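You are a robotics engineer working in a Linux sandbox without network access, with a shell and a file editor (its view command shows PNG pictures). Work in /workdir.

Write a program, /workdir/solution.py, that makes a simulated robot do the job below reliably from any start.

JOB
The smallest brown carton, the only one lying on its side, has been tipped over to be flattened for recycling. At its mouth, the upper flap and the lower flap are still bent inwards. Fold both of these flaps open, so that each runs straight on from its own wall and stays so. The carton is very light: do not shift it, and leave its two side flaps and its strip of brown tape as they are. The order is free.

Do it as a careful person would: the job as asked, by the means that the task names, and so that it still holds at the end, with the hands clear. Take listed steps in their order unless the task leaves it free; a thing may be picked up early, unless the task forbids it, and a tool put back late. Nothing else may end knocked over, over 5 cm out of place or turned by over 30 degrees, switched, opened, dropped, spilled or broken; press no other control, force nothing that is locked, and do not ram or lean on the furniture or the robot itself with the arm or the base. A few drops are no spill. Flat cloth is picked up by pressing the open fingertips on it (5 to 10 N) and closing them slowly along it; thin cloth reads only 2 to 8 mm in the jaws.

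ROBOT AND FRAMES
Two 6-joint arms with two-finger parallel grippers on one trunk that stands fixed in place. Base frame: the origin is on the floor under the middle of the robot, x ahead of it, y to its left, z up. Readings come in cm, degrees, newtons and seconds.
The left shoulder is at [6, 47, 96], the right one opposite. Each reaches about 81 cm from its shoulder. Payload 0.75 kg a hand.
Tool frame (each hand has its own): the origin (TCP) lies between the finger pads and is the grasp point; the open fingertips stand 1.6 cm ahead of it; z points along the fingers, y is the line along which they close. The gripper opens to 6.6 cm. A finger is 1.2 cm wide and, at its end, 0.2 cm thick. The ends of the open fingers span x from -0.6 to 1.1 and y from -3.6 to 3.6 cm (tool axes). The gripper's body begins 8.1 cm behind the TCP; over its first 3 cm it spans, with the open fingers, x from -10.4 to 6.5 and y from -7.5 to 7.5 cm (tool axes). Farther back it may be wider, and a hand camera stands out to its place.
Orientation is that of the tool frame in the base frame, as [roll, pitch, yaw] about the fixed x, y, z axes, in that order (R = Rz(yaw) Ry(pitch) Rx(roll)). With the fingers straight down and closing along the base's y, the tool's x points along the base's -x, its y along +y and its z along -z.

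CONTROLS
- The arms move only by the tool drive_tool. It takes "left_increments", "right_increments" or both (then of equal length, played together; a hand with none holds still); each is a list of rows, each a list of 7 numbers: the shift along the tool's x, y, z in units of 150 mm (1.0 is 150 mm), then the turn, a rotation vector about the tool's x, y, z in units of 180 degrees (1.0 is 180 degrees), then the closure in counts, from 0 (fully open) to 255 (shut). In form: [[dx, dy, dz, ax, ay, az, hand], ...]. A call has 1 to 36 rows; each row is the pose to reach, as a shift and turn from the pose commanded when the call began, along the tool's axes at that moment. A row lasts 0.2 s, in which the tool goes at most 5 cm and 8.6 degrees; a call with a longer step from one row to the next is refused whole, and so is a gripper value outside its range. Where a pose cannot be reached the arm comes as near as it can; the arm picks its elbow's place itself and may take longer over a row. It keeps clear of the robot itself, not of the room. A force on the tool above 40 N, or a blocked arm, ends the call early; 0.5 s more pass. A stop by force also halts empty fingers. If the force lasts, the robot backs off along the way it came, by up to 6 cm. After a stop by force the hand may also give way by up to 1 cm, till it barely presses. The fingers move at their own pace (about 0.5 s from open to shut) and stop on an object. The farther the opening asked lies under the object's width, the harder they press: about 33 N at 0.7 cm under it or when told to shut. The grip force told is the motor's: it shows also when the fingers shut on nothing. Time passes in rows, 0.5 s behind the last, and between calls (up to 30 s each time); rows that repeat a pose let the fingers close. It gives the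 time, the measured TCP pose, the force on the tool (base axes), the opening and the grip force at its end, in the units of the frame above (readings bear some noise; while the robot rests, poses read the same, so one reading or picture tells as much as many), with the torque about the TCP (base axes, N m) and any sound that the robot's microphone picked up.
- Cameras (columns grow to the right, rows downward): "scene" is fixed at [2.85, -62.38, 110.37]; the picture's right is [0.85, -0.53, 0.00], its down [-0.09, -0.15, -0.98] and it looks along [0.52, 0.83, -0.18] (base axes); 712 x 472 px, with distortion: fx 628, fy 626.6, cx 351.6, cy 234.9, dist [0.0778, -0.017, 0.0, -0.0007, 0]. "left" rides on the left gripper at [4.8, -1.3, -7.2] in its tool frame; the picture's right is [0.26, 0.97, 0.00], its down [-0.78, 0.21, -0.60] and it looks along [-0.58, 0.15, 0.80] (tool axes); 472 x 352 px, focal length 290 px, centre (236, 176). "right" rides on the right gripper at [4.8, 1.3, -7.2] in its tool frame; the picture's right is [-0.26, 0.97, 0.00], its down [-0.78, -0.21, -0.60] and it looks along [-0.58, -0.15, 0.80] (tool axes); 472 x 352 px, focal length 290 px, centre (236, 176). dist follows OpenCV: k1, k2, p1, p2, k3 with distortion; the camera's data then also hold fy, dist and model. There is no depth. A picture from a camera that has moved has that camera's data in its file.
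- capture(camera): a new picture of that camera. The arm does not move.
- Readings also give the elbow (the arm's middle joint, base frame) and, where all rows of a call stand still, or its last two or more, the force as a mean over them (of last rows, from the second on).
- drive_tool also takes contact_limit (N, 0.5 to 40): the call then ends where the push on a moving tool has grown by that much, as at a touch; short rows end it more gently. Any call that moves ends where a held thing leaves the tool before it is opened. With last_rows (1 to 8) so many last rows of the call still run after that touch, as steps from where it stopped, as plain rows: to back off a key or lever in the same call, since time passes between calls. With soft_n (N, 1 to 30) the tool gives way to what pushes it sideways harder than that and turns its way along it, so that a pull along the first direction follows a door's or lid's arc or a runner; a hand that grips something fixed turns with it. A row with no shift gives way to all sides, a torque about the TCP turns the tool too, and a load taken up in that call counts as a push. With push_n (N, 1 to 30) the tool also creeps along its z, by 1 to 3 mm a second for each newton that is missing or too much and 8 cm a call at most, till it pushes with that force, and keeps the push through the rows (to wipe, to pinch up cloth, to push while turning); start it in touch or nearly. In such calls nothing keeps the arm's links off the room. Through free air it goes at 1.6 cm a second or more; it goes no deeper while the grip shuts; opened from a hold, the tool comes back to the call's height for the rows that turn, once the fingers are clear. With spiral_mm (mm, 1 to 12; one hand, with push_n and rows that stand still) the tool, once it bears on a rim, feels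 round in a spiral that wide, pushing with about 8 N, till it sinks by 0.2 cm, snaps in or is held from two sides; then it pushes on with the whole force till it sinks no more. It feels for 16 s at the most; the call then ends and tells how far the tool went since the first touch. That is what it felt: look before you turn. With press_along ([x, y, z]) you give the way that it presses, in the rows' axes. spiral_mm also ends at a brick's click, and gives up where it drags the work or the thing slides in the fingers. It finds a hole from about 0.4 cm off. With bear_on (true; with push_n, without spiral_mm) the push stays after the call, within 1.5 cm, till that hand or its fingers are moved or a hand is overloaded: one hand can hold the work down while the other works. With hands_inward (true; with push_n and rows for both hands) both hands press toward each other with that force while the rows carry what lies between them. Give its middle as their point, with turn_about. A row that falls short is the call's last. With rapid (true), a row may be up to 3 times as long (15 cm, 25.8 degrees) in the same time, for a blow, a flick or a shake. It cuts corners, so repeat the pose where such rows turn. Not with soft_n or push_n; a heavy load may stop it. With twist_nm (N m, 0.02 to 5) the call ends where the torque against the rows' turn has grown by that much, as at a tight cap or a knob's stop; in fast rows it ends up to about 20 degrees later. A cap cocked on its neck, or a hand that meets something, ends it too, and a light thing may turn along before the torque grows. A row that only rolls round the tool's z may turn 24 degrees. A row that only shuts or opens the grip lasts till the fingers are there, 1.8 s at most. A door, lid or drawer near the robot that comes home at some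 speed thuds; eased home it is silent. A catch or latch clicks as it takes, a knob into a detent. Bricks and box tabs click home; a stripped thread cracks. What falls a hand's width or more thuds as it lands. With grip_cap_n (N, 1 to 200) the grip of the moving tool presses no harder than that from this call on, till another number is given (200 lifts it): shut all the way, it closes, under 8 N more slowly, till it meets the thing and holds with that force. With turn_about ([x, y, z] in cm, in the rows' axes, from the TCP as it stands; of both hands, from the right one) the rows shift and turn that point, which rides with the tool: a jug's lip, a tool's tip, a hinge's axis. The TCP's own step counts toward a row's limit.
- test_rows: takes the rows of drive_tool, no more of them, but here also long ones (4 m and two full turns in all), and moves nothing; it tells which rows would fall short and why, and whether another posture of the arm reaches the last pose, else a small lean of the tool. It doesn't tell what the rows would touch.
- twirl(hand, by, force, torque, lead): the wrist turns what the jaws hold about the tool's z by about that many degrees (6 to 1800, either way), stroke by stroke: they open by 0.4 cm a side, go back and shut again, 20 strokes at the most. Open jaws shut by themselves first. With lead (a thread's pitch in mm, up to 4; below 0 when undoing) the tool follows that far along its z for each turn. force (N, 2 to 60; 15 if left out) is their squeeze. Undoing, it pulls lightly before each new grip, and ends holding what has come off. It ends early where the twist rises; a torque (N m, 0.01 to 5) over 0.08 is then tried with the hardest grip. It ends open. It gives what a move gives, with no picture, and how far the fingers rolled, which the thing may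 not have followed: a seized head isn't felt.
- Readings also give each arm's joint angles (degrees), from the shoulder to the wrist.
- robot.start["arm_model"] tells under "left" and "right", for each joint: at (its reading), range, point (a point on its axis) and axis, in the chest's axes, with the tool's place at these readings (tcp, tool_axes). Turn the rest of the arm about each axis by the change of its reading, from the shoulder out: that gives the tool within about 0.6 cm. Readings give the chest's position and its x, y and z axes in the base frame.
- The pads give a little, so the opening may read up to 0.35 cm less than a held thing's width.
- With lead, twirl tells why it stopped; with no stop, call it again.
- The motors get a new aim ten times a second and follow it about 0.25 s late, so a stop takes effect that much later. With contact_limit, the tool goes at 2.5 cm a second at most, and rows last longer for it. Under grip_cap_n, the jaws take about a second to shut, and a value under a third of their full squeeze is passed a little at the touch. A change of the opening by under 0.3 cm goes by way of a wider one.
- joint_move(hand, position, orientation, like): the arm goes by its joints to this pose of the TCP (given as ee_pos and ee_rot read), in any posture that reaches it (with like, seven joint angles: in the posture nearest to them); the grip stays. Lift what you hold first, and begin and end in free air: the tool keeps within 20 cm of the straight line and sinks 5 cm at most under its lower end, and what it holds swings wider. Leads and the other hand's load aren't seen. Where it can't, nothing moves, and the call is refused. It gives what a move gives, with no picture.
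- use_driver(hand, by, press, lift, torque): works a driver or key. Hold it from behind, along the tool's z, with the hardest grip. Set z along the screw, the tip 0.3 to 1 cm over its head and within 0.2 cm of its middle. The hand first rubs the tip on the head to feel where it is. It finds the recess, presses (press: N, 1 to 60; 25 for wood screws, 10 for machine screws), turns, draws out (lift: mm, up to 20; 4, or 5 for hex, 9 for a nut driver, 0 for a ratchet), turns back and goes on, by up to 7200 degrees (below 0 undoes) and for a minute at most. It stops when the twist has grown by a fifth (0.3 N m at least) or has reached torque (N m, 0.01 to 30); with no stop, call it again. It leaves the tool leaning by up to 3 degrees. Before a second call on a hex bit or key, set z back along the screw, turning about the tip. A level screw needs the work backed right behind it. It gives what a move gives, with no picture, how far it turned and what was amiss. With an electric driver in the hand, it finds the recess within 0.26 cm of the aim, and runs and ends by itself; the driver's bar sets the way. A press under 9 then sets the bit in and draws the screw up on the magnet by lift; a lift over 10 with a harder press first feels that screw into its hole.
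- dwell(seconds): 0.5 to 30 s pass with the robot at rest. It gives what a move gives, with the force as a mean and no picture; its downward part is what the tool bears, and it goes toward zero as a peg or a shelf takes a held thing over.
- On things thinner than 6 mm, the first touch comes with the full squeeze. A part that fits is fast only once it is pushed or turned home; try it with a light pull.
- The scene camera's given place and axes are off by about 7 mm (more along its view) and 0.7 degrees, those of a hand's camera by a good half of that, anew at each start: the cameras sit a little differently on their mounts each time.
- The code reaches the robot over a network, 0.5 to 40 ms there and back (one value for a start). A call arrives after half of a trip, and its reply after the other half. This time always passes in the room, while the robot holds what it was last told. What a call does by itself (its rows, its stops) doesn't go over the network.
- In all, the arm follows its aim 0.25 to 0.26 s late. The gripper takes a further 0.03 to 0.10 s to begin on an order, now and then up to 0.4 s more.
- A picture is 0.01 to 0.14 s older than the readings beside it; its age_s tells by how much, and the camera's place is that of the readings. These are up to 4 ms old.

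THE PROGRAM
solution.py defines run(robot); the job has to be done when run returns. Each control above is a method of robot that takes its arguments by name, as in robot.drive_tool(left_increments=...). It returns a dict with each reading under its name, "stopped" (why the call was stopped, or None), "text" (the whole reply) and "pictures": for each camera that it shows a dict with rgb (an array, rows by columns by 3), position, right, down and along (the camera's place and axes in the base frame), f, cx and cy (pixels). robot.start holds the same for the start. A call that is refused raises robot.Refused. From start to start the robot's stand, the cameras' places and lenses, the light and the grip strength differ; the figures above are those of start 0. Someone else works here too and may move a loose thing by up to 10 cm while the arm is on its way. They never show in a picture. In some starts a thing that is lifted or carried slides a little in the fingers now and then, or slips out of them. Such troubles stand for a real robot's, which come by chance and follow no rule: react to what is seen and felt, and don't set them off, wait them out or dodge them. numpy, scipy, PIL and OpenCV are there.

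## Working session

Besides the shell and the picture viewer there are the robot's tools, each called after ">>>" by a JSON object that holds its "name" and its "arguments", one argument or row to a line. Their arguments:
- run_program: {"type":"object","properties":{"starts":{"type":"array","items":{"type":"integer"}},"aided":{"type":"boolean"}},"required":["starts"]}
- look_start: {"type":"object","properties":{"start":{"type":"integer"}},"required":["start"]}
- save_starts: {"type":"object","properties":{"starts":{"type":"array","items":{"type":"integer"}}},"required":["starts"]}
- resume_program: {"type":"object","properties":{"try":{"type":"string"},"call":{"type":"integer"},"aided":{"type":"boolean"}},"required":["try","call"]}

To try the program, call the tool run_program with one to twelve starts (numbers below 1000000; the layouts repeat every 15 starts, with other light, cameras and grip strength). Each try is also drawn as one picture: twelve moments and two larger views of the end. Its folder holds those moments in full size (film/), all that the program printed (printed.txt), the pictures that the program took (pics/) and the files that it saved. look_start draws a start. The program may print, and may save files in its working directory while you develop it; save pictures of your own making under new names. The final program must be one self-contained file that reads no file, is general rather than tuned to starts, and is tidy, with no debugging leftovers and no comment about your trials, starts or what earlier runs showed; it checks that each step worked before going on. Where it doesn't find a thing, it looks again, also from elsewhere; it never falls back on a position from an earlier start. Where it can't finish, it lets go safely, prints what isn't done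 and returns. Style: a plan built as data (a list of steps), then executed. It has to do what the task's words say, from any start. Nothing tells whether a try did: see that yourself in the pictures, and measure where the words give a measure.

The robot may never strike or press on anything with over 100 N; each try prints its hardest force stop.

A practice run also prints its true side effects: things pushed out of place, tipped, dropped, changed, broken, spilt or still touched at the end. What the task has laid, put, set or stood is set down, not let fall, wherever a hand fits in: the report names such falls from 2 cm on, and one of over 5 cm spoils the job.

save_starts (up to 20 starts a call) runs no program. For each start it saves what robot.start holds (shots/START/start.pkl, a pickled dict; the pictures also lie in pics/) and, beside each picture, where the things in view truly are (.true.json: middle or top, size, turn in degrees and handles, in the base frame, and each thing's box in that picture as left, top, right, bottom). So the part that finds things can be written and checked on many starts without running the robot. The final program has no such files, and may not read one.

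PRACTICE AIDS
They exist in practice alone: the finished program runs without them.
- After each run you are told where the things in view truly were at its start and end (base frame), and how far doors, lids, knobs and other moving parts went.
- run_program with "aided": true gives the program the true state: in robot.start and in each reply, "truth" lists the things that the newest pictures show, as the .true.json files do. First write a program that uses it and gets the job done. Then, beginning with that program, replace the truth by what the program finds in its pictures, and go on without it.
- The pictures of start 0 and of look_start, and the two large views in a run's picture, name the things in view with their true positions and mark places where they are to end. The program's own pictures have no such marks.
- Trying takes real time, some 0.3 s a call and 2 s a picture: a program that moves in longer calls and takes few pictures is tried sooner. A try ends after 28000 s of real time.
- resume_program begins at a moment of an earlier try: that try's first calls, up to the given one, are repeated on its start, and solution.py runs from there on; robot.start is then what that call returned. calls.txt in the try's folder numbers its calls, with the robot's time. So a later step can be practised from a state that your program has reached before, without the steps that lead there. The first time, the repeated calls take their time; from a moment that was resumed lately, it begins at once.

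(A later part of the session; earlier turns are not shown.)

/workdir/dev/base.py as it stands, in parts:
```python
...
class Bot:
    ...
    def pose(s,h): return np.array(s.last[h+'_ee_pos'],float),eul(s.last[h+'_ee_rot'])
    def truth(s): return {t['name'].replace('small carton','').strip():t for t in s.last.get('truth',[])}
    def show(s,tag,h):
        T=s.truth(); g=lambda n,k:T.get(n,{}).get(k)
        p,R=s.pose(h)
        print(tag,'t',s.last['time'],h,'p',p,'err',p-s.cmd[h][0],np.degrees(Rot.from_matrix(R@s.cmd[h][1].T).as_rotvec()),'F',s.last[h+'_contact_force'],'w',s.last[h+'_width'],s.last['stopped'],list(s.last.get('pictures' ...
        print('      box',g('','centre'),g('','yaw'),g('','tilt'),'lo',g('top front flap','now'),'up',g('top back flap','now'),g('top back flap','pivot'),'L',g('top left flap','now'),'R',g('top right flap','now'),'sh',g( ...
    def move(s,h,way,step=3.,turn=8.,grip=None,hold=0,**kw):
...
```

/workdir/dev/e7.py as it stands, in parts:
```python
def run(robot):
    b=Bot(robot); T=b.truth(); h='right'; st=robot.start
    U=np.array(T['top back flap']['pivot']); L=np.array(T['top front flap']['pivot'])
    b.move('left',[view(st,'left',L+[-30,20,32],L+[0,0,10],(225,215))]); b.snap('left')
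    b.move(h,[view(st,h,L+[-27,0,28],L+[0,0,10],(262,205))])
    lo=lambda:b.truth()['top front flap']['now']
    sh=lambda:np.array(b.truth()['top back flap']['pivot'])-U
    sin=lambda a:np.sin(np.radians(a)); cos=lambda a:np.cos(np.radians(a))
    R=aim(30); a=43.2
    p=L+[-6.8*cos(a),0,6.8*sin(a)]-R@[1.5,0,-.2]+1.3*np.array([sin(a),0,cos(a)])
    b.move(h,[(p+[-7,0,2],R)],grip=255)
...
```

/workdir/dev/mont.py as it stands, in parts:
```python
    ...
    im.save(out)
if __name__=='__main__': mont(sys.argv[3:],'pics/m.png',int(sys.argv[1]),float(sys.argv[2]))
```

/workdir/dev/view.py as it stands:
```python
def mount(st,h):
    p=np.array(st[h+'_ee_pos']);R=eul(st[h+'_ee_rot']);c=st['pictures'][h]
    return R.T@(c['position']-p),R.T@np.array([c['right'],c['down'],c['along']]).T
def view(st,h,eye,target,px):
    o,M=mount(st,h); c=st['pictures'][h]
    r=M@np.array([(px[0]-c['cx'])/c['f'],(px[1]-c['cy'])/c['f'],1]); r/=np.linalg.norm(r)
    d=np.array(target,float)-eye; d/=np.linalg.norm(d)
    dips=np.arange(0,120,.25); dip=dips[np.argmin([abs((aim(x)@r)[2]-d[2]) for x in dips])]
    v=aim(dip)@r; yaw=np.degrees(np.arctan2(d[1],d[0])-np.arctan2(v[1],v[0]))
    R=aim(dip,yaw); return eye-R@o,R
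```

```bash
cd /workdir; cat > dev/vis.py <<'E'
import cv2
import numpy as np
from dataclasses import dataclass, replace
from scipy.spatial.transform import Rotation

# The carton's frame: origin in the middle of the lower flap's crease, x into the mouth, z up (cm).
DEPTH, HALF_WIDTH, HEIGHT, FLAP = 13.1, 7.0, 19.9, 6.8
FLAP_HALF_WIDTH = 6.6
SIDE_CREASE = -0.3
UPPER, LOWER, LEFT, RIGHT = range(4)  # flaps; 0 degrees is straight on, more is bent inwards
BODY = 4


def sin(deg):
    return np.sin(np.radians(deg))


def cos(deg):
    return np.cos(np.radians(deg))


def turn(axes, deg):
    return Rotation.from_euler(axes, deg, degrees=True).as_matrix()


def unit(v):
    return v / np.linalg.norm(v, axis=-1, keepdims=True)


def flap_corners(flap, angle):
    """Corners in the order crease, free edge, free edge, crease."""
    if flap in (UPPER, LOWER):
        z, inwards = (HEIGHT, -1) if flap == UPPER else (0, 1)
        a, b = np.array([[0, FLAP_HALF_WIDTH, z], [0, -FLAP_HALF_WIDTH, z]])
        out = FLAP * np.array([-cos(angle), 0, inwards * sin(angle)])
    else:
        side = 1 if flap == LEFT else -1
        a, b = np.array([[SIDE_CREASE, side * HALF_WIDTH, z] for z in (0.1, HEIGHT - 0.1)])
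        out = FLAP * np.array([-cos(angle), -side * sin(angle), 0])
    return np.array([a, a + out, b + out, b])


def wall_corners():
    mouth = np.array([[0, y * HALF_WIDTH, z * HEIGHT] for y, z in ((1, 0), (1, 1), (-1, 1), (-1, 0))])
    back = mouth + [DEPTH, 0, 0]
    walls = [[mouth[i - 1], back[i - 1], back[i], mouth[i]] for i in range(4)] + [back]
    edges = [(mouth[i], back[i]) for i in range(4)] + [(back[i - 1], back[i]) for i in range(4)]
    return np.array(walls), np.array(edges)


WALLS, WALL_EDGES = wall_corners()


def edge_points(edges, spacing):
    points, ways = [], []
    for a, b in edges:
        length = np.linalg.norm(b - a)
        at = np.linspace(0.7, length - 0.7, round(length / spacing))
        points.append(a + np.outer(at, (b - a) / length))
        ways.append(np.tile((b - a) / length, (len(at), 1)))
    return np.vstack(points), np.vstack(ways)


def flap_points(flap, angle, spacing):
    corners = flap_corners(flap, angle)
    return edge_points(zip(corners, corners[1:]), spacing)


def outline(angles, spacing):
    """Points on all edges of the carton, the edges' directions there and the part of each point."""
    parts = [flap_points(flap, angle, spacing) for flap, angle in enumerate(angles)]
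    parts.append(edge_points(WALL_EDGES, spacing))
    return (np.vstack([p for p, _ in parts]), np.vstack([w for _, w in parts]),
            np.repeat(np.arange(len(parts)), [len(p) for p, _ in parts]))


def unhidden(points, eye, angles):
    """Which points no panel of the carton hides from the eye."""
    panels = np.concatenate([WALLS, [flap_corners(f, a) for f, a in enumerate(angles)]])
    origin, u, v = panels[:, 0], panels[:, 1] - panels[:, 0], panels[:, 3] - panels[:, 0]
    normal, ray = np.cross(u, v), unit(eye - points)
    start = points[:, None] - origin
    far = -(start * normal).sum(2) / (ray @ normal.T + 1e-9)
    hit = start + far[..., None] * ray[:, None]
    s, t = (hit * u).sum(2) / (u * u).sum(1), (hit * v).sum(2) / (v * v).sum(1)
    return ~((far > 0.3) & (abs(s - 0.5) < 0.52) & (abs(t - 0.5) < 0.52)).any(1)


@dataclass
class Fit:
    """The carton in a camera's frame, its four flap angles and how well its edges show (0 to 1)."""
    rot: np.ndarray
    shift: np.ndarray
    angles: np.ndarray
    quality: float = 0.0

    @property
    def eye(self):
        return -self.rot.T @ self.shift

    def nudged(self, step):
        return Fit(self.rot @ Rotation.from_rotvec(step[3:6], degrees=True).as_matrix(),
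                   self.shift + self.rot @ step[:3], self.angles + step[6:])


class Picture:
    """A picture as brightness and brownness gradients, to which the carton's edges are fitted."""

    def __init__(self, shot, covered):
        self.f, self.centre = shot["f"], np.array([shot["cx"], shot["cy"]])
        self.axes = np.array([shot["right"], shot["down"], shot["along"]]).T
        rgb = shot["rgb"].astype(np.float32)
        floor = 0.1 * float(rgb.mean())
        light = np.log(cv2.GaussianBlur(rgb.mean(2), (0, 0), 0.8) + floor)
        soft = cv2.GaussianBlur(rgb, (0, 0), 1.1) + floor
        self.brown = np.log((soft[..., 0] + soft[..., 1]) / (2 * soft[..., 2]))
        self.slopes = np.dstack([cv2.Sobel(layer, cv2.CV_32F, dx, 1 - dx) / 8
                                 for layer in (light, 1.5 * self.brown) for dx in (1, 0)])
        self.free = np.zeros(light.shape, np.float32)
        self.free[3:-3, 3:-3] = 1
        for hull in covered:
            cv2.fillConvexPoly(self.free, cv2.convexHull(self.pixels(hull).astype(np.int32)), 0)

    def pixels(self, points):
        return self.centre + self.f * points[..., :2] / np.maximum(points[..., 2:], 0.5)

    def project(self, fit, points):
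        return self.pixels(points @ fit.rot.T + fit.shift)

    @staticmethod
    def sample(layer, px):
        at = px.reshape(len(px), -1, 2).astype(np.float32)
        return cv2.remap(layer, at, None, cv2.INTER_LINEAR).reshape(px.shape[:-1] + layer.shape[2:])

    @staticmethod
    def strength(slopes, normal):
        nx, ny = normal[..., :1], normal[..., 1:]
        across = np.linalg.norm(slopes[..., 0::2] * nx + slopes[..., 1::2] * ny, axis=-1)
        along = np.linalg.norm(slopes[..., 0::2] * ny - slopes[..., 1::2] * nx, axis=-1)
        edge = np.maximum(across - 1.5 * along, 0)
        return edge / (edge + 0.03)

    def profiles(self, fit, points, ways, offsets):
        """Pixels and normals of edge points, whether they show, and the edge strength across each."""
        px = self.project(fit, points)
        tangent = unit(self.project(fit, points + 0.1 * ways) - px + 1e-9)
        normal = tangent[:, ::-1] * [1, -1]
        seen = unhidden(points, fit.eye, fit.angles) & (self.sample(self.free, px) > 0.99)
        at = px[:, None] + offsets[:, None] * normal[:, None]
        slopes = np.mean([self.sample(self.slopes, at + k * tangent[:, None]) for k in (-2, 0, 2)], 0)
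        return px, normal, seen, self.strength(slopes, normal[:, None]) * self.sample(self.free, at)

    def quality(self, fit):
        points, ways, _ = outline(fit.angles, 0.8)
        _, _, seen, strength = self.profiles(fit, points, ways, np.arange(-1.0, 1.1))
        return strength[seen].max(1).sum() / max(seen.sum(), 0.3 * len(points))

    def refine(self, fit, reaches=(12, 9, 6, 4, 3, 3), flaps=(UPPER, LOWER, LEFT, RIGHT)):
        """Pulls the model's edges onto the nearest strong edges, searching ever less far."""
        loose = np.eye(10)[[*range(6), *(6 + flap for flap in flaps)]]
        damping = np.diag(loose @ np.repeat([1.0, 0.5, 0.05], [3, 3, 4]))
        for reach in reaches:
            points, ways, _ = outline(fit.angles, 0.8)
            offsets = np.arange(-reach, reach + 0.1, 0.5)
            px, normal, seen, strength = self.profiles(fit, points, ways, offsets)
            strength *= 1 - 0.3 * (offsets / reach) ** 2
            miss, trust = offsets[strength.argmax(1)], seen * strength.max(1) ** 2
            moved = [fit.nudged(0.01 * step) for step in loose]
            slope = np.array([((self.project(m, outline(m.angles, 0.8)[0] if step[6:].any() else points) - px)
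                               * normal).sum(1) / 0.01 for m, step in zip(moved, loose)]).T
            step = np.zeros(len(loose))
            for scale in (1.0, 0.5, 0.3, 0.3):
                weight = trust / (1 + ((miss - slope @ step) / (scale * reach + 0.6)) ** 2) ** 2
                step = np.linalg.solve(slope.T * weight @ slope + damping, slope.T @ (weight * miss))
            fit = fit.nudged(step @ loose)
        return replace(fit, quality=self.quality(fit))

    def scan_flap(self, fit, flap, choices):
        """How well the flap's edges show at each of these angles."""
        scores = []
        for angle in choices:
            trial = replace(fit, angles=np.where(np.arange(4) == flap, angle, fit.angles))
            _, _, seen, strength = self.profiles(trial, *flap_points(flap, angle, 0.5), np.arange(-1.0, 1.1))
            scores.append(strength[seen].mean(1).sum() / max(seen.sum(), 0.5 * len(seen)))
        return np.array(scores)
E
cat > dev/dv.py <<'E'
import sys; sys.path.insert(0,'dev')
from vis import *
import pickle,glob
np.set_printoptions(precision=2,suppress=True,linewidth=200)
def truth(r,prev=None):
    T={t['name'].replace('small carton','').strip():t for t in r['truth']}
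    T={**(prev or {}),**T}
    return T
def tpose(T):
    U=np.array(T['top back flap']['pivot']);L=np.array(T['top front flap']['pivot'])
    y=np.array(T['top left flap']['pivot'])-T['top right flap']['pivot']
    y=unit(unit(y)+unit(np.array(T['top front flap']['axis'],float)))
    z=np.array([0,0,1.]); x=unit(np.cross(y,z))
    return np.array([x,np.cross(z,x),z]).T,L,np.array([T['top %s flap'%k]['now'] for k in('back','front','left','right')])
def frames(d):
    T=None
    for i,r in enumerate(pickle.load(open(d+'/log.pkl','rb'))):
        T=truth(r,T)
        for h,s in r['pictures'].items():
            if h!='scene': yield i,h,s,r,tpose(T)
def tool(r,h): return np.array(r[h+'_ee_pos']),turn('xyz',r[h+'_ee_rot'])
def fingers(r,h,s):
    p,R=tool(r,h); A=np.array([s['right'],s['down'],s['along']]).T; w=r[h+'_width']/2
    out=[]
    for sg in(1,-1):
        P=np.array([[x,sg*(w+y),z] for xs,ys,z in(((-.9,1.4),(-.4,.6),2.0),((-2.6,3.0),(-.4,3.0),-4.5)) for x in xs for y in ys])
        out.append((P@R.T+p-s['position'])@A)
    return out
def draw(pic,s,fit,z=3,crop=True):
    im=np.clip((s['rgb']/255.)**.7*255*(0.7+.3*pic.free[...,None]),0,255).astype(np.uint8)
    im=cv2.resize(im,None,fx=z,fy=z,interpolation=cv2.INTER_CUBIC)
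    P,W,_=outline(fit.angles,.8); px,n,seen,st=pic.profiles(fit,P,W,np.arange(-1,1.1))
    for p,k,q in zip(px,seen,st.max(1)):
        if k: cv2.circle(im,tuple(int(v) for v in (p+.5)*z),1+(z>2),(0,255,0) if q>.3 else (255,0,0),-1)
    if crop:
        c=((px.min(0)+px.max(0))/2*z); im=cv2.getRectSubPix(im,(270*z,270*z),(float(c[0]),float(c[1])))
    return np.ascontiguousarray(im[::-1,::-1])
def sheet(ims,cols,out='pics/m.png'):
    while len(ims)%cols: ims.append(np.zeros_like(ims[0]))
    cv2.imwrite(out,np.vstack([np.hstack(ims[i:i+cols]) for i in range(0,len(ims),cols)])[...,::-1])
def truefit(pic,s,Rc,L,ang):
    best=None
    for a in(-4,0,4):
        for b in (-4,0,4):
            E=turn('xy',[a,b])
            f=pic.refine(Fit(E@pic.axes.T@Rc,E@pic.axes.T@(L-s['position']),ang),(14,12,9,6),())
            if best is None or f.quality>best.quality: best=f
    return pic.refine(best,(6,4,3,3))
if __name__=='__main__':
    ims=[]
    for d in sorted(glob.glob('runs/009*')):
        F=list(frames(d))
        for i,h,s,r,(Rc,L,ang) in F[:3]+F[-2:]:
            pic=Picture(s,fingers(r,h,s)); f=truefit(pic,s,Rc,L,ang)
            A=Rc@f.rot.T; E=A@pic.axes.T; p,R=tool(r,h); eye=L+Rc@f.eye
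            print(d[-2:],i,h,'q %.2f'%f.quality,'ang',f.angles-ang,'eye',eye-s['position'],'tcp',eye+E@(p-s['position'])-p,'rot',Rotation.from_matrix(E).as_rotvec(degrees=True))
            if d.endswith('t7') and i!=1: ims.append(draw(pic,s,f))
    sheet(ims,2)
E
time python3 dev/dv.py
```

```text
t0 0 left q 0.80 ang [-2.02 -3.04  0.46  0.75] eye [ 1.   -0.71 -0.14] tcp [ 0.85 -0.74 -0.24] rot [ 2.45 -0.94 -3.18]
t0 1 right q 0.79 ang [-1.52 -0.43  0.43  1.71] eye [ 0.12  0.41 -0.25] tcp [ 0.12  0.34 -0.24] rot [ 0.9  -0.23 -1.71]
t0 2 right q 0.75 ang [-1.77 -0.83  1.65  1.4 ] eye [-0.18  0.36 -0.38] tcp [-0.13  0.28 -0.32] rot [ 0.91 -0.65 -1.56]
t0 32 right q 0.80 ang [-3.18  2.64  1.72  1.31] eye [0.43 0.13 0.04] tcp [0.41 0.11 0.02] rot [ 0.85  0.1  -0.95]
t0 33 left q 0.83 ang [-0.29 -0.52  0.24  0.44] eye [ 0.74 -0.63 -0.56] tcp [ 0.66 -0.69 -0.59] rot [ 2.09 -1.46 -2.97]Traceback (most recent call last):
  File "/workdir/dev/dv.py", line 54, in <module>
    pic=Picture(s,fingers(r,h,s)); f=truefit(pic,s,Rc,L,ang)
                                     ~~~~~~~^^^^^^^^^^^^^^^^
  File "/workdir/dev/dv.py", line 48, in truefit
    return pic.refine(best,(6,4,3,3))
           ~~~~~~~~~~^^^^^^^^^^^^^^^^
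  File "/workdir/dev/vis.py", line 169, in refine
    slope = np.array([((self.project(m, outline(m.angles, 0.8)[0] if step[6:].any() else points) - px)
                        ~~~~~~~~~~~~~~~~~~~~~~~~~~~~~~~~~~~~~~~~~~~~~~~~~~~~~~~~~~~~~~~~~~~~~~~~~^~~~
ValueError: operands could not be broadcast together with shapes (296,2) (298,2) 

real	0m1.277s
user	0m1.203s
sys	0m0.141s
```

View /workdir/pics/m.png

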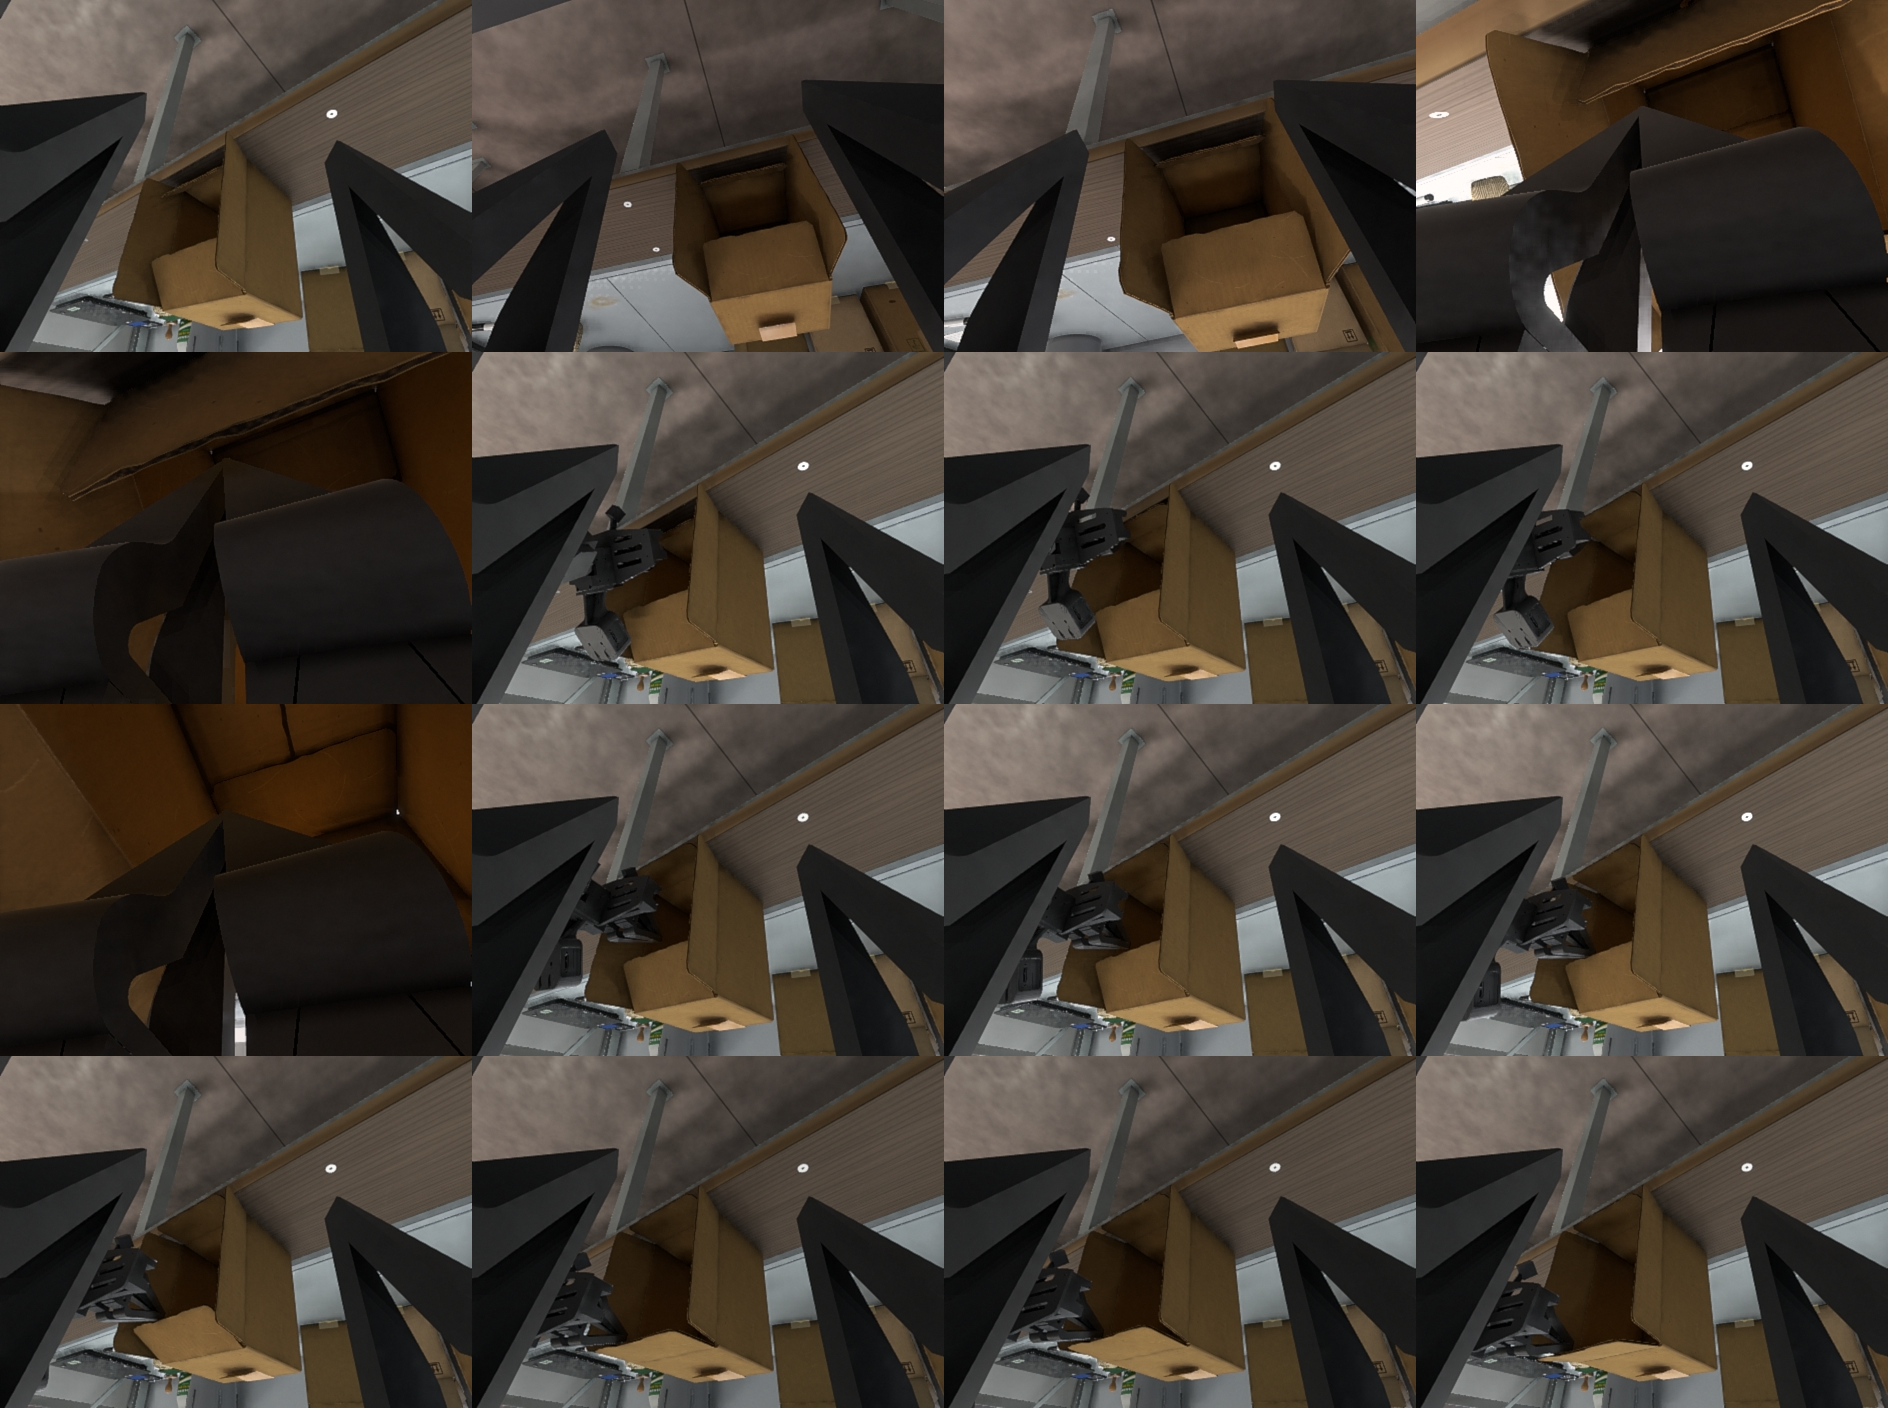

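```bash
cd /workdir; sed -i 's|round(length / spacing))|int(length / spacing + 0.51))|' dev/vis.py; time python3 dev/dv.py
```

```text
t0 0 left q 0.80 ang [-2.   -2.85  0.22  0.91] eye [ 1.05 -0.68 -0.13] tcp [ 0.9  -0.72 -0.23] rot [ 2.49 -0.95 -3.25]
t0 1 right q 0.79 ang [-2.23 -0.51  0.41  1.64] eye [ 0.1   0.4  -0.21] tcp [ 0.1   0.33 -0.2 ] rot [ 0.88 -0.22 -1.68]
t0 2 right q 0.75 ang [-2.27 -0.97  1.36  1.23] eye [-0.21  0.36 -0.33] tcp [-0.16  0.28 -0.27] rot [ 0.92 -0.6  -1.56]
t0 32 right q 0.80 ang [-3.16  2.54  1.21  1.21] eye [0.41 0.14 0.05] tcp [0.39 0.12 0.03] rot [ 0.85  0.1  -0.96]
t0 33 left q 0.84 ang [-0.26 -0.61  0.28  0.13] eye [ 0.74 -0.64 -0.56] tcp [ 0.66 -0.7  -0.59] rot [ 2.1  -1.46 -2.98]
t1 0 left q 0.82 ang [-2.11 -2.53  0.53  0.78] eye [-0.59 -1.08  1.12] tcp [-0.45 -1.23  1.36] rot [-2.01 -1.02  0.55]
t1 1 right q 0.79 ang [-5.34 -4.44 -1.18 -1.83] eye [0.69 0.42 1.3 ] tcp [0.43 0.81 1.04] rot [0.91 2.52 2.8 ]
t1 2 right q 0.76 ang [-5.26 -2.61  0.41 -1.37] eye [0.39 0.47 0.41] tcp [0.29 0.83 0.27] rot [0.39 1.16 2.8 ]
t1 33 right q 0.78 ang [-0.76  1.26  3.35  0.94] eye [ 0.29  0.48 -0.37] tcp [ 0.34  0.85 -0.36] rot [ 0.56 -0.18  2.71]
t1 34 left q 0.84 ang [-1.76 -0.43 -1.11  1.61] eye [-0.51 -0.51  0.65] tcp [-0.38 -0.75  0.96] rot [-2.47 -1.41 -0.03]
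t5 0 left q 0.83 ang [-2.53 -2.4   0.34  0.32] eye [0.18 0.45 1.1 ] tcp [0.13 0.37 1.12] rot [-1.01  0.66  0.28]
t5 1 right q 0.77 ang [ 6.11 -2.24  0.    0.35] eye [ 0.58 -0.4   1.87] tcp [ 0.16 -0.31  1.51] rot [0.36 3.64 0.52]
t5 2 right q 0.78 ang [-5.06 -2.82  4.02 -0.58] eye [-0.02 -0.72  1.51] tcp [-0.36 -0.62  1.16] rot [0.39 3.16 0.56]
t5 33 right q 0.80 ang [-3.38 -0.46  2.27  1.84] eye [ 0.44 -0.81  0.88] tcp [ 0.24 -0.66  0.65] rot [0.63 2.01 0.81]
t5 34 left q 0.85 ang [-1.32 -0.33 -1.3  -2.99] eye [0.11 0.47 0.36] tcp [0.15 0.35 0.49] rot [-1.36 -0.25  0.2 ]
t7 0 left q 0.81 ang [-2.78 -2.85 -0.25  0.37] eye [0.31 0.28 0.86] tcp [0.18 0.28 0.76] rot [ 1.68 -0.24 -1.96]
t7 1 right q 0.82 ang [-1.79 -2.57  1.82 -0.01] eye [ 0.85 -0.06  1.3 ] tcp [ 0.06 -0.29  0.69] rot [ 2.49  5.85 -5.43]
t7 2 right q 0.80 ang [-8.52 -0.5   0.   -0.03] eye [ 0.79 -0.43  0.52] tcp [ 0.21 -0.73 -0.02] rot [ 3.2   4.54 -5.85]
t7 33 right q 0.82 ang [-2.9  -4.33  0.    1.44] eye [0.03 0.59 0.63] tcp [-0.51  0.1   0.18] rot [ 2.76  3.64 -7.14]
t7 34 left q 0.84 ang [-0.42 -2.27 -0.27 -0.35] eye [-0.02  0.3   0.26] tcp [-0.04  0.29  0.25] rot [ 1.48 -1.09 -1.76]
real	0m3.067s
user	0m3.124s
sys	0m0.118s
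```

View /workdir/pics/m.png

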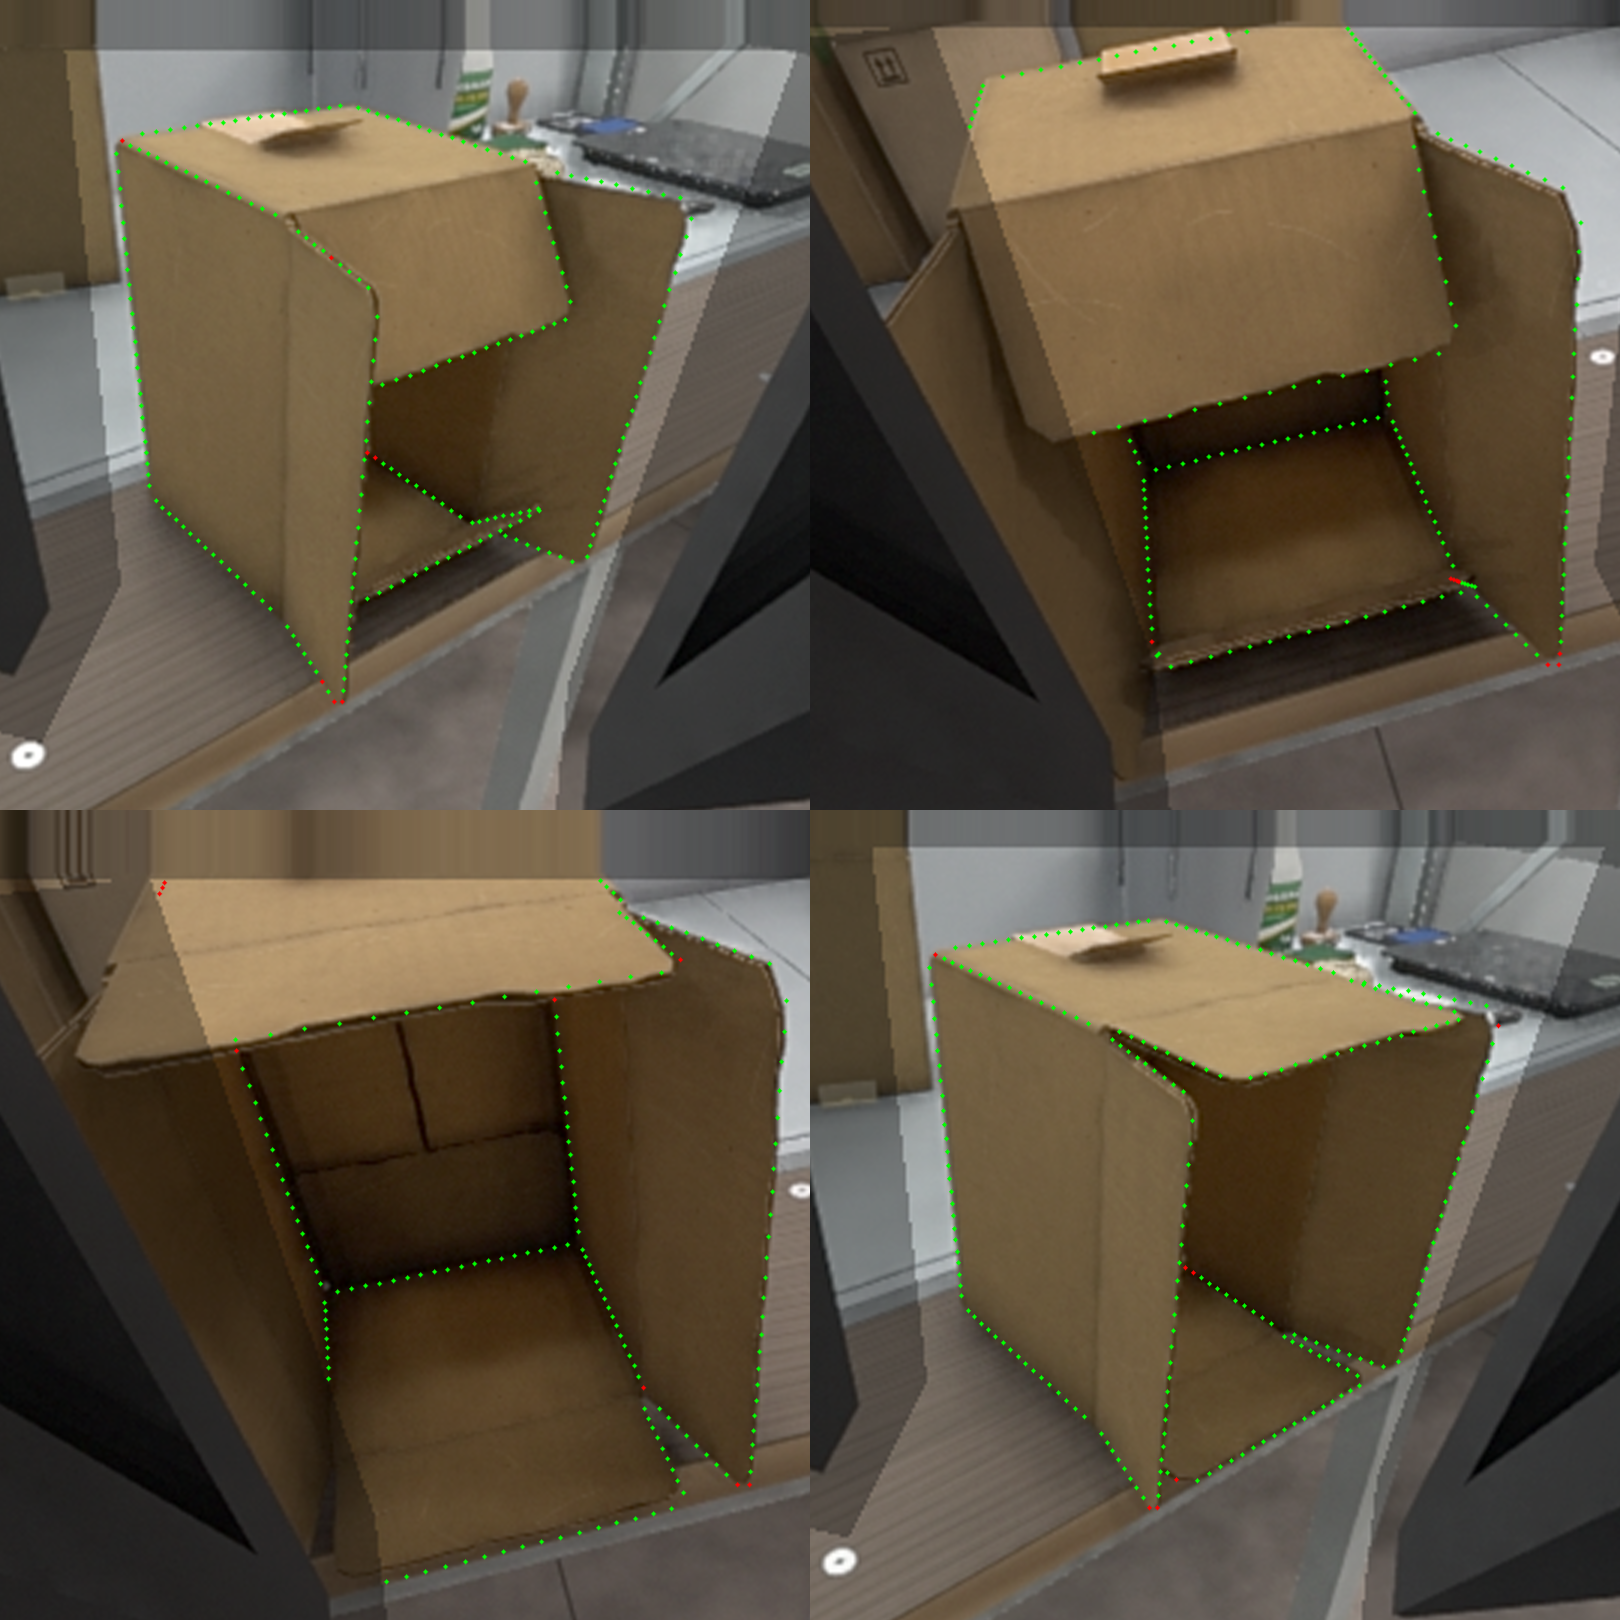

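```bash
cd /workdir; python3 - <<'E'
s=open('dev/vis.py').read()
s=s.replace("""    return np.array(walls), np.array(edges)""","""    return np.array(walls), np.array(edges + [(mouth[1], mouth[2])])""")
s=s[:s.index("    def scan_flap")]+'''    def flap_angle(self, fit, flap, low, high, before=None):
        """The angle at which the flap's edges show best, and how well; edges already there before don't count."""
        choices, scores = np.arange(low, high + 0.1), []
        views = [self] if before is None else [self, self.minus(before)]
        for angle in choices:
            trial = replace(fit, angles=np.where(np.arange(4) == flap, angle, fit.angles))
            found = [view.profiles(trial, *flap_points(flap, angle, 0.5), np.arange(-1.0, 1.1)) for view in views]
            seen, strength = found[0][2], np.min([f[3] for f in found], 0)
            scores.append(strength[seen].mean(1).sum() / (seen.sum() + 5))
        scores = np.convolve(np.pad(scores, 1, "edge"), [0.25, 0.5, 0.25], "valid")
        return choices[scores.argmax()], scores.max()

    def minus(self, other):
        change = copy.copy(self)
        change.slopes = self.slopes - other.slopes
        return change

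    def guesses(self, angles, count):
        """Slides the outline of a level carton over the picture, at many distances and headings."""
        stride, bins, margin = 4, 12, 100
        maps = []
        for k in range(bins):
            normal = np.array([cos(360 * k / bins / 2), sin(360 * k / bins / 2)], np.float32)
            edge = cv2.GaussianBlur(self.strength(self.slopes, normal) ** 2 * self.free, (0, 0), 1.5)
            edge = cv2.GaussianBlur(cv2.dilate(edge, np.ones((7, 7))), (0, 0), 2)
            maps.append((edge - 0.7 * cv2.GaussianBlur(edge, (0, 0), 12))[::stride, ::stride])
        usual = np.percentile(self.brown[self.free > 0], 30)
        maps.append((np.clip((self.brown - usual) / 0.4, 0, 1) * self.free)[::stride, ::stride])
        maps = np.pad(maps, ((0, 0), (margin, margin), (margin, margin)))
        slides = np.mgrid[-10:11, -10:11].reshape(2, -1).T
        points, ways, _ = outline(angles, 2.0)
        inner = MIDDLE + 0.7 * (points[::3] - MIDDLE)
        found = []
        for across, down, far, heading in itertools.product(
                (-120, -40, 40, 120), (-80, 0, 80), np.geomspace(32, 70, 11), range(-30, 31, 10)):
            rot, ray = self.axes.T @ turn("z", heading), unit(np.array([across, down, self.f]))
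            fit = Fit(rot, far * ray - rot @ MIDDLE, np.array(angles, float))
            seen = unhidden(points, fit.eye, angles)
            px = self.project(fit, points[seen])
            way = self.project(fit, points[seen] + 0.1 * ways[seen]) - px
            layer = np.rint(np.arctan2(-way[:, 0], way[:, 1]) / np.pi * bins).astype(int) % bins
            score = 0
            for spots, layers, weight in ((px, layer, 1.0), (self.project(fit, inner), bins, 0.25)):
                at = np.rint(spots / stride).astype(int) + margin + slides[:, None]
                score = score + weight * maps[layers, at[..., 1], at[..., 0]].mean(1)
            found.append((score.max(), fit, ray, [across, down] + stride * slides[score.argmax()]))
        found.sort(key=lambda item: -item[0])
        return [fit.swung(ray, np.append(px, self.f)) for _, fit, ray, px in found[:count]]
'''
s=s.replace('''                   self.shift + self.rot @ step[:3], self.angles + step[6:])
''','''                   self.shift + self.rot @ step[:3], self.angles + step[6:])

    def swung(self, ray, onto):
        """The same fit with the camera turned so that what lay on one ray lies on the other."""
        swing = Rotation.align_vectors([onto], [ray])[0].as_matrix()
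        return Fit(swing @ self.rot, swing @ self.shift, self.angles)
''')
s=s.replace("BODY = 4\n","MIDDLE = np.array([0, 0, HEIGHT / 2])\n").replace("import cv2\n","import copy\nimport itertools\nimport cv2\n")
open('dev/vis.py','w').write(s)
E
cat > dev/t2.py <<'E'
from dv import *
import time
def hand_hulls(r,Rc,L,fit):
    p,R=tool(r,'right'); out=[]
    for parts in ([((-1.3,1.8),(-.9,.9),2.3),((-3.5,3.8),(-3.6,3.6),-4.5),((-3.5,3.8),(-3.6,3.6),-8)],[((-4,7),(-6.5,6.5),-7.5),((-4,5),(-6.5,6.5),-20)],[((-13,-3),(-3.2,3.2),-9),((-13,-3),(-3.2,3.2),-17)]):
        P=np.array([[x,y,z] for xs,ys,z in parts for x in xs for y in ys])
        out.append(((P@R.T+p-L)@Rc)@fit.rot.T+fit.shift)
    return out
for d in sorted(glob.glob('runs/009*')):
    F=list(frames(d))
    for i,h,s,r,(Rc,L,ang) in F[1:3]:
        t=time.time(); pic=Picture(s,fingers(r,h,s)); G=pic.guesses([50,50,-10,-10],10); t1=time.time()-t
        ref=truefit(pic,s,Rc,L,ang); fs=[pic.refine(g) for g in G]
        print(d[-2:],'%.1f %.1f'%(t1,time.time()-t),' '.join('%.2f/%.1f'%(f.quality,np.linalg.norm(f.eye-ref.eye)) for f in fs))
    F=[f for f in F if f[1]=='left'][1:]
    i,h,s,r,(Rc,L,ang)=F[0]; pic0=Picture(s,fingers(r,h,s)); f0=f=truefit(pic0,s,Rc,L,ang)
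    o=[]
    for i,h,s,r,(Rc,L,ang) in F[1:]:
        t=time.time()
        pic=Picture(s,fingers(r,h,s)+hand_hulls(r,Rc,L,f)); f=pic.refine(f,(5,3),())
        k=LOWER if abs(ang[0]-56.5)<.3 and r['time']<19.5 else UPPER
        a,q=pic.flap_angle(f,k,max(f.angles[k]-35,-2 if k==LOWER else -70),f.angles[k]+35,pic0 if k==LOWER else None); f.angles[k]=a
        o.append('%s%.0f:%+.0f(%.2f,%.1f)'%('UL'[k],ang[k],a-ang[k],q,np.linalg.norm(f.rot@MIDDLE+f.shift-f0.rot@MIDDLE-f0.shift)))
    print('   ',' '.join(o),'%.2f'%(time.time()-t))
E
cd /workdir; PYTHONPATH=dev python3 dev/t2.py
```

```text
Traceback (most recent call last):
  File "/workdir/dev/t2.py", line 1, in <module>
    from dv import *
  File "/workdir/dev/dv.py", line 2, in <module>
    from vis import *
  File "/workdir/dev/vis.py", line 3, in <module>
    import cv2
ModuleNotFoundError: No module named 'cv2'
```

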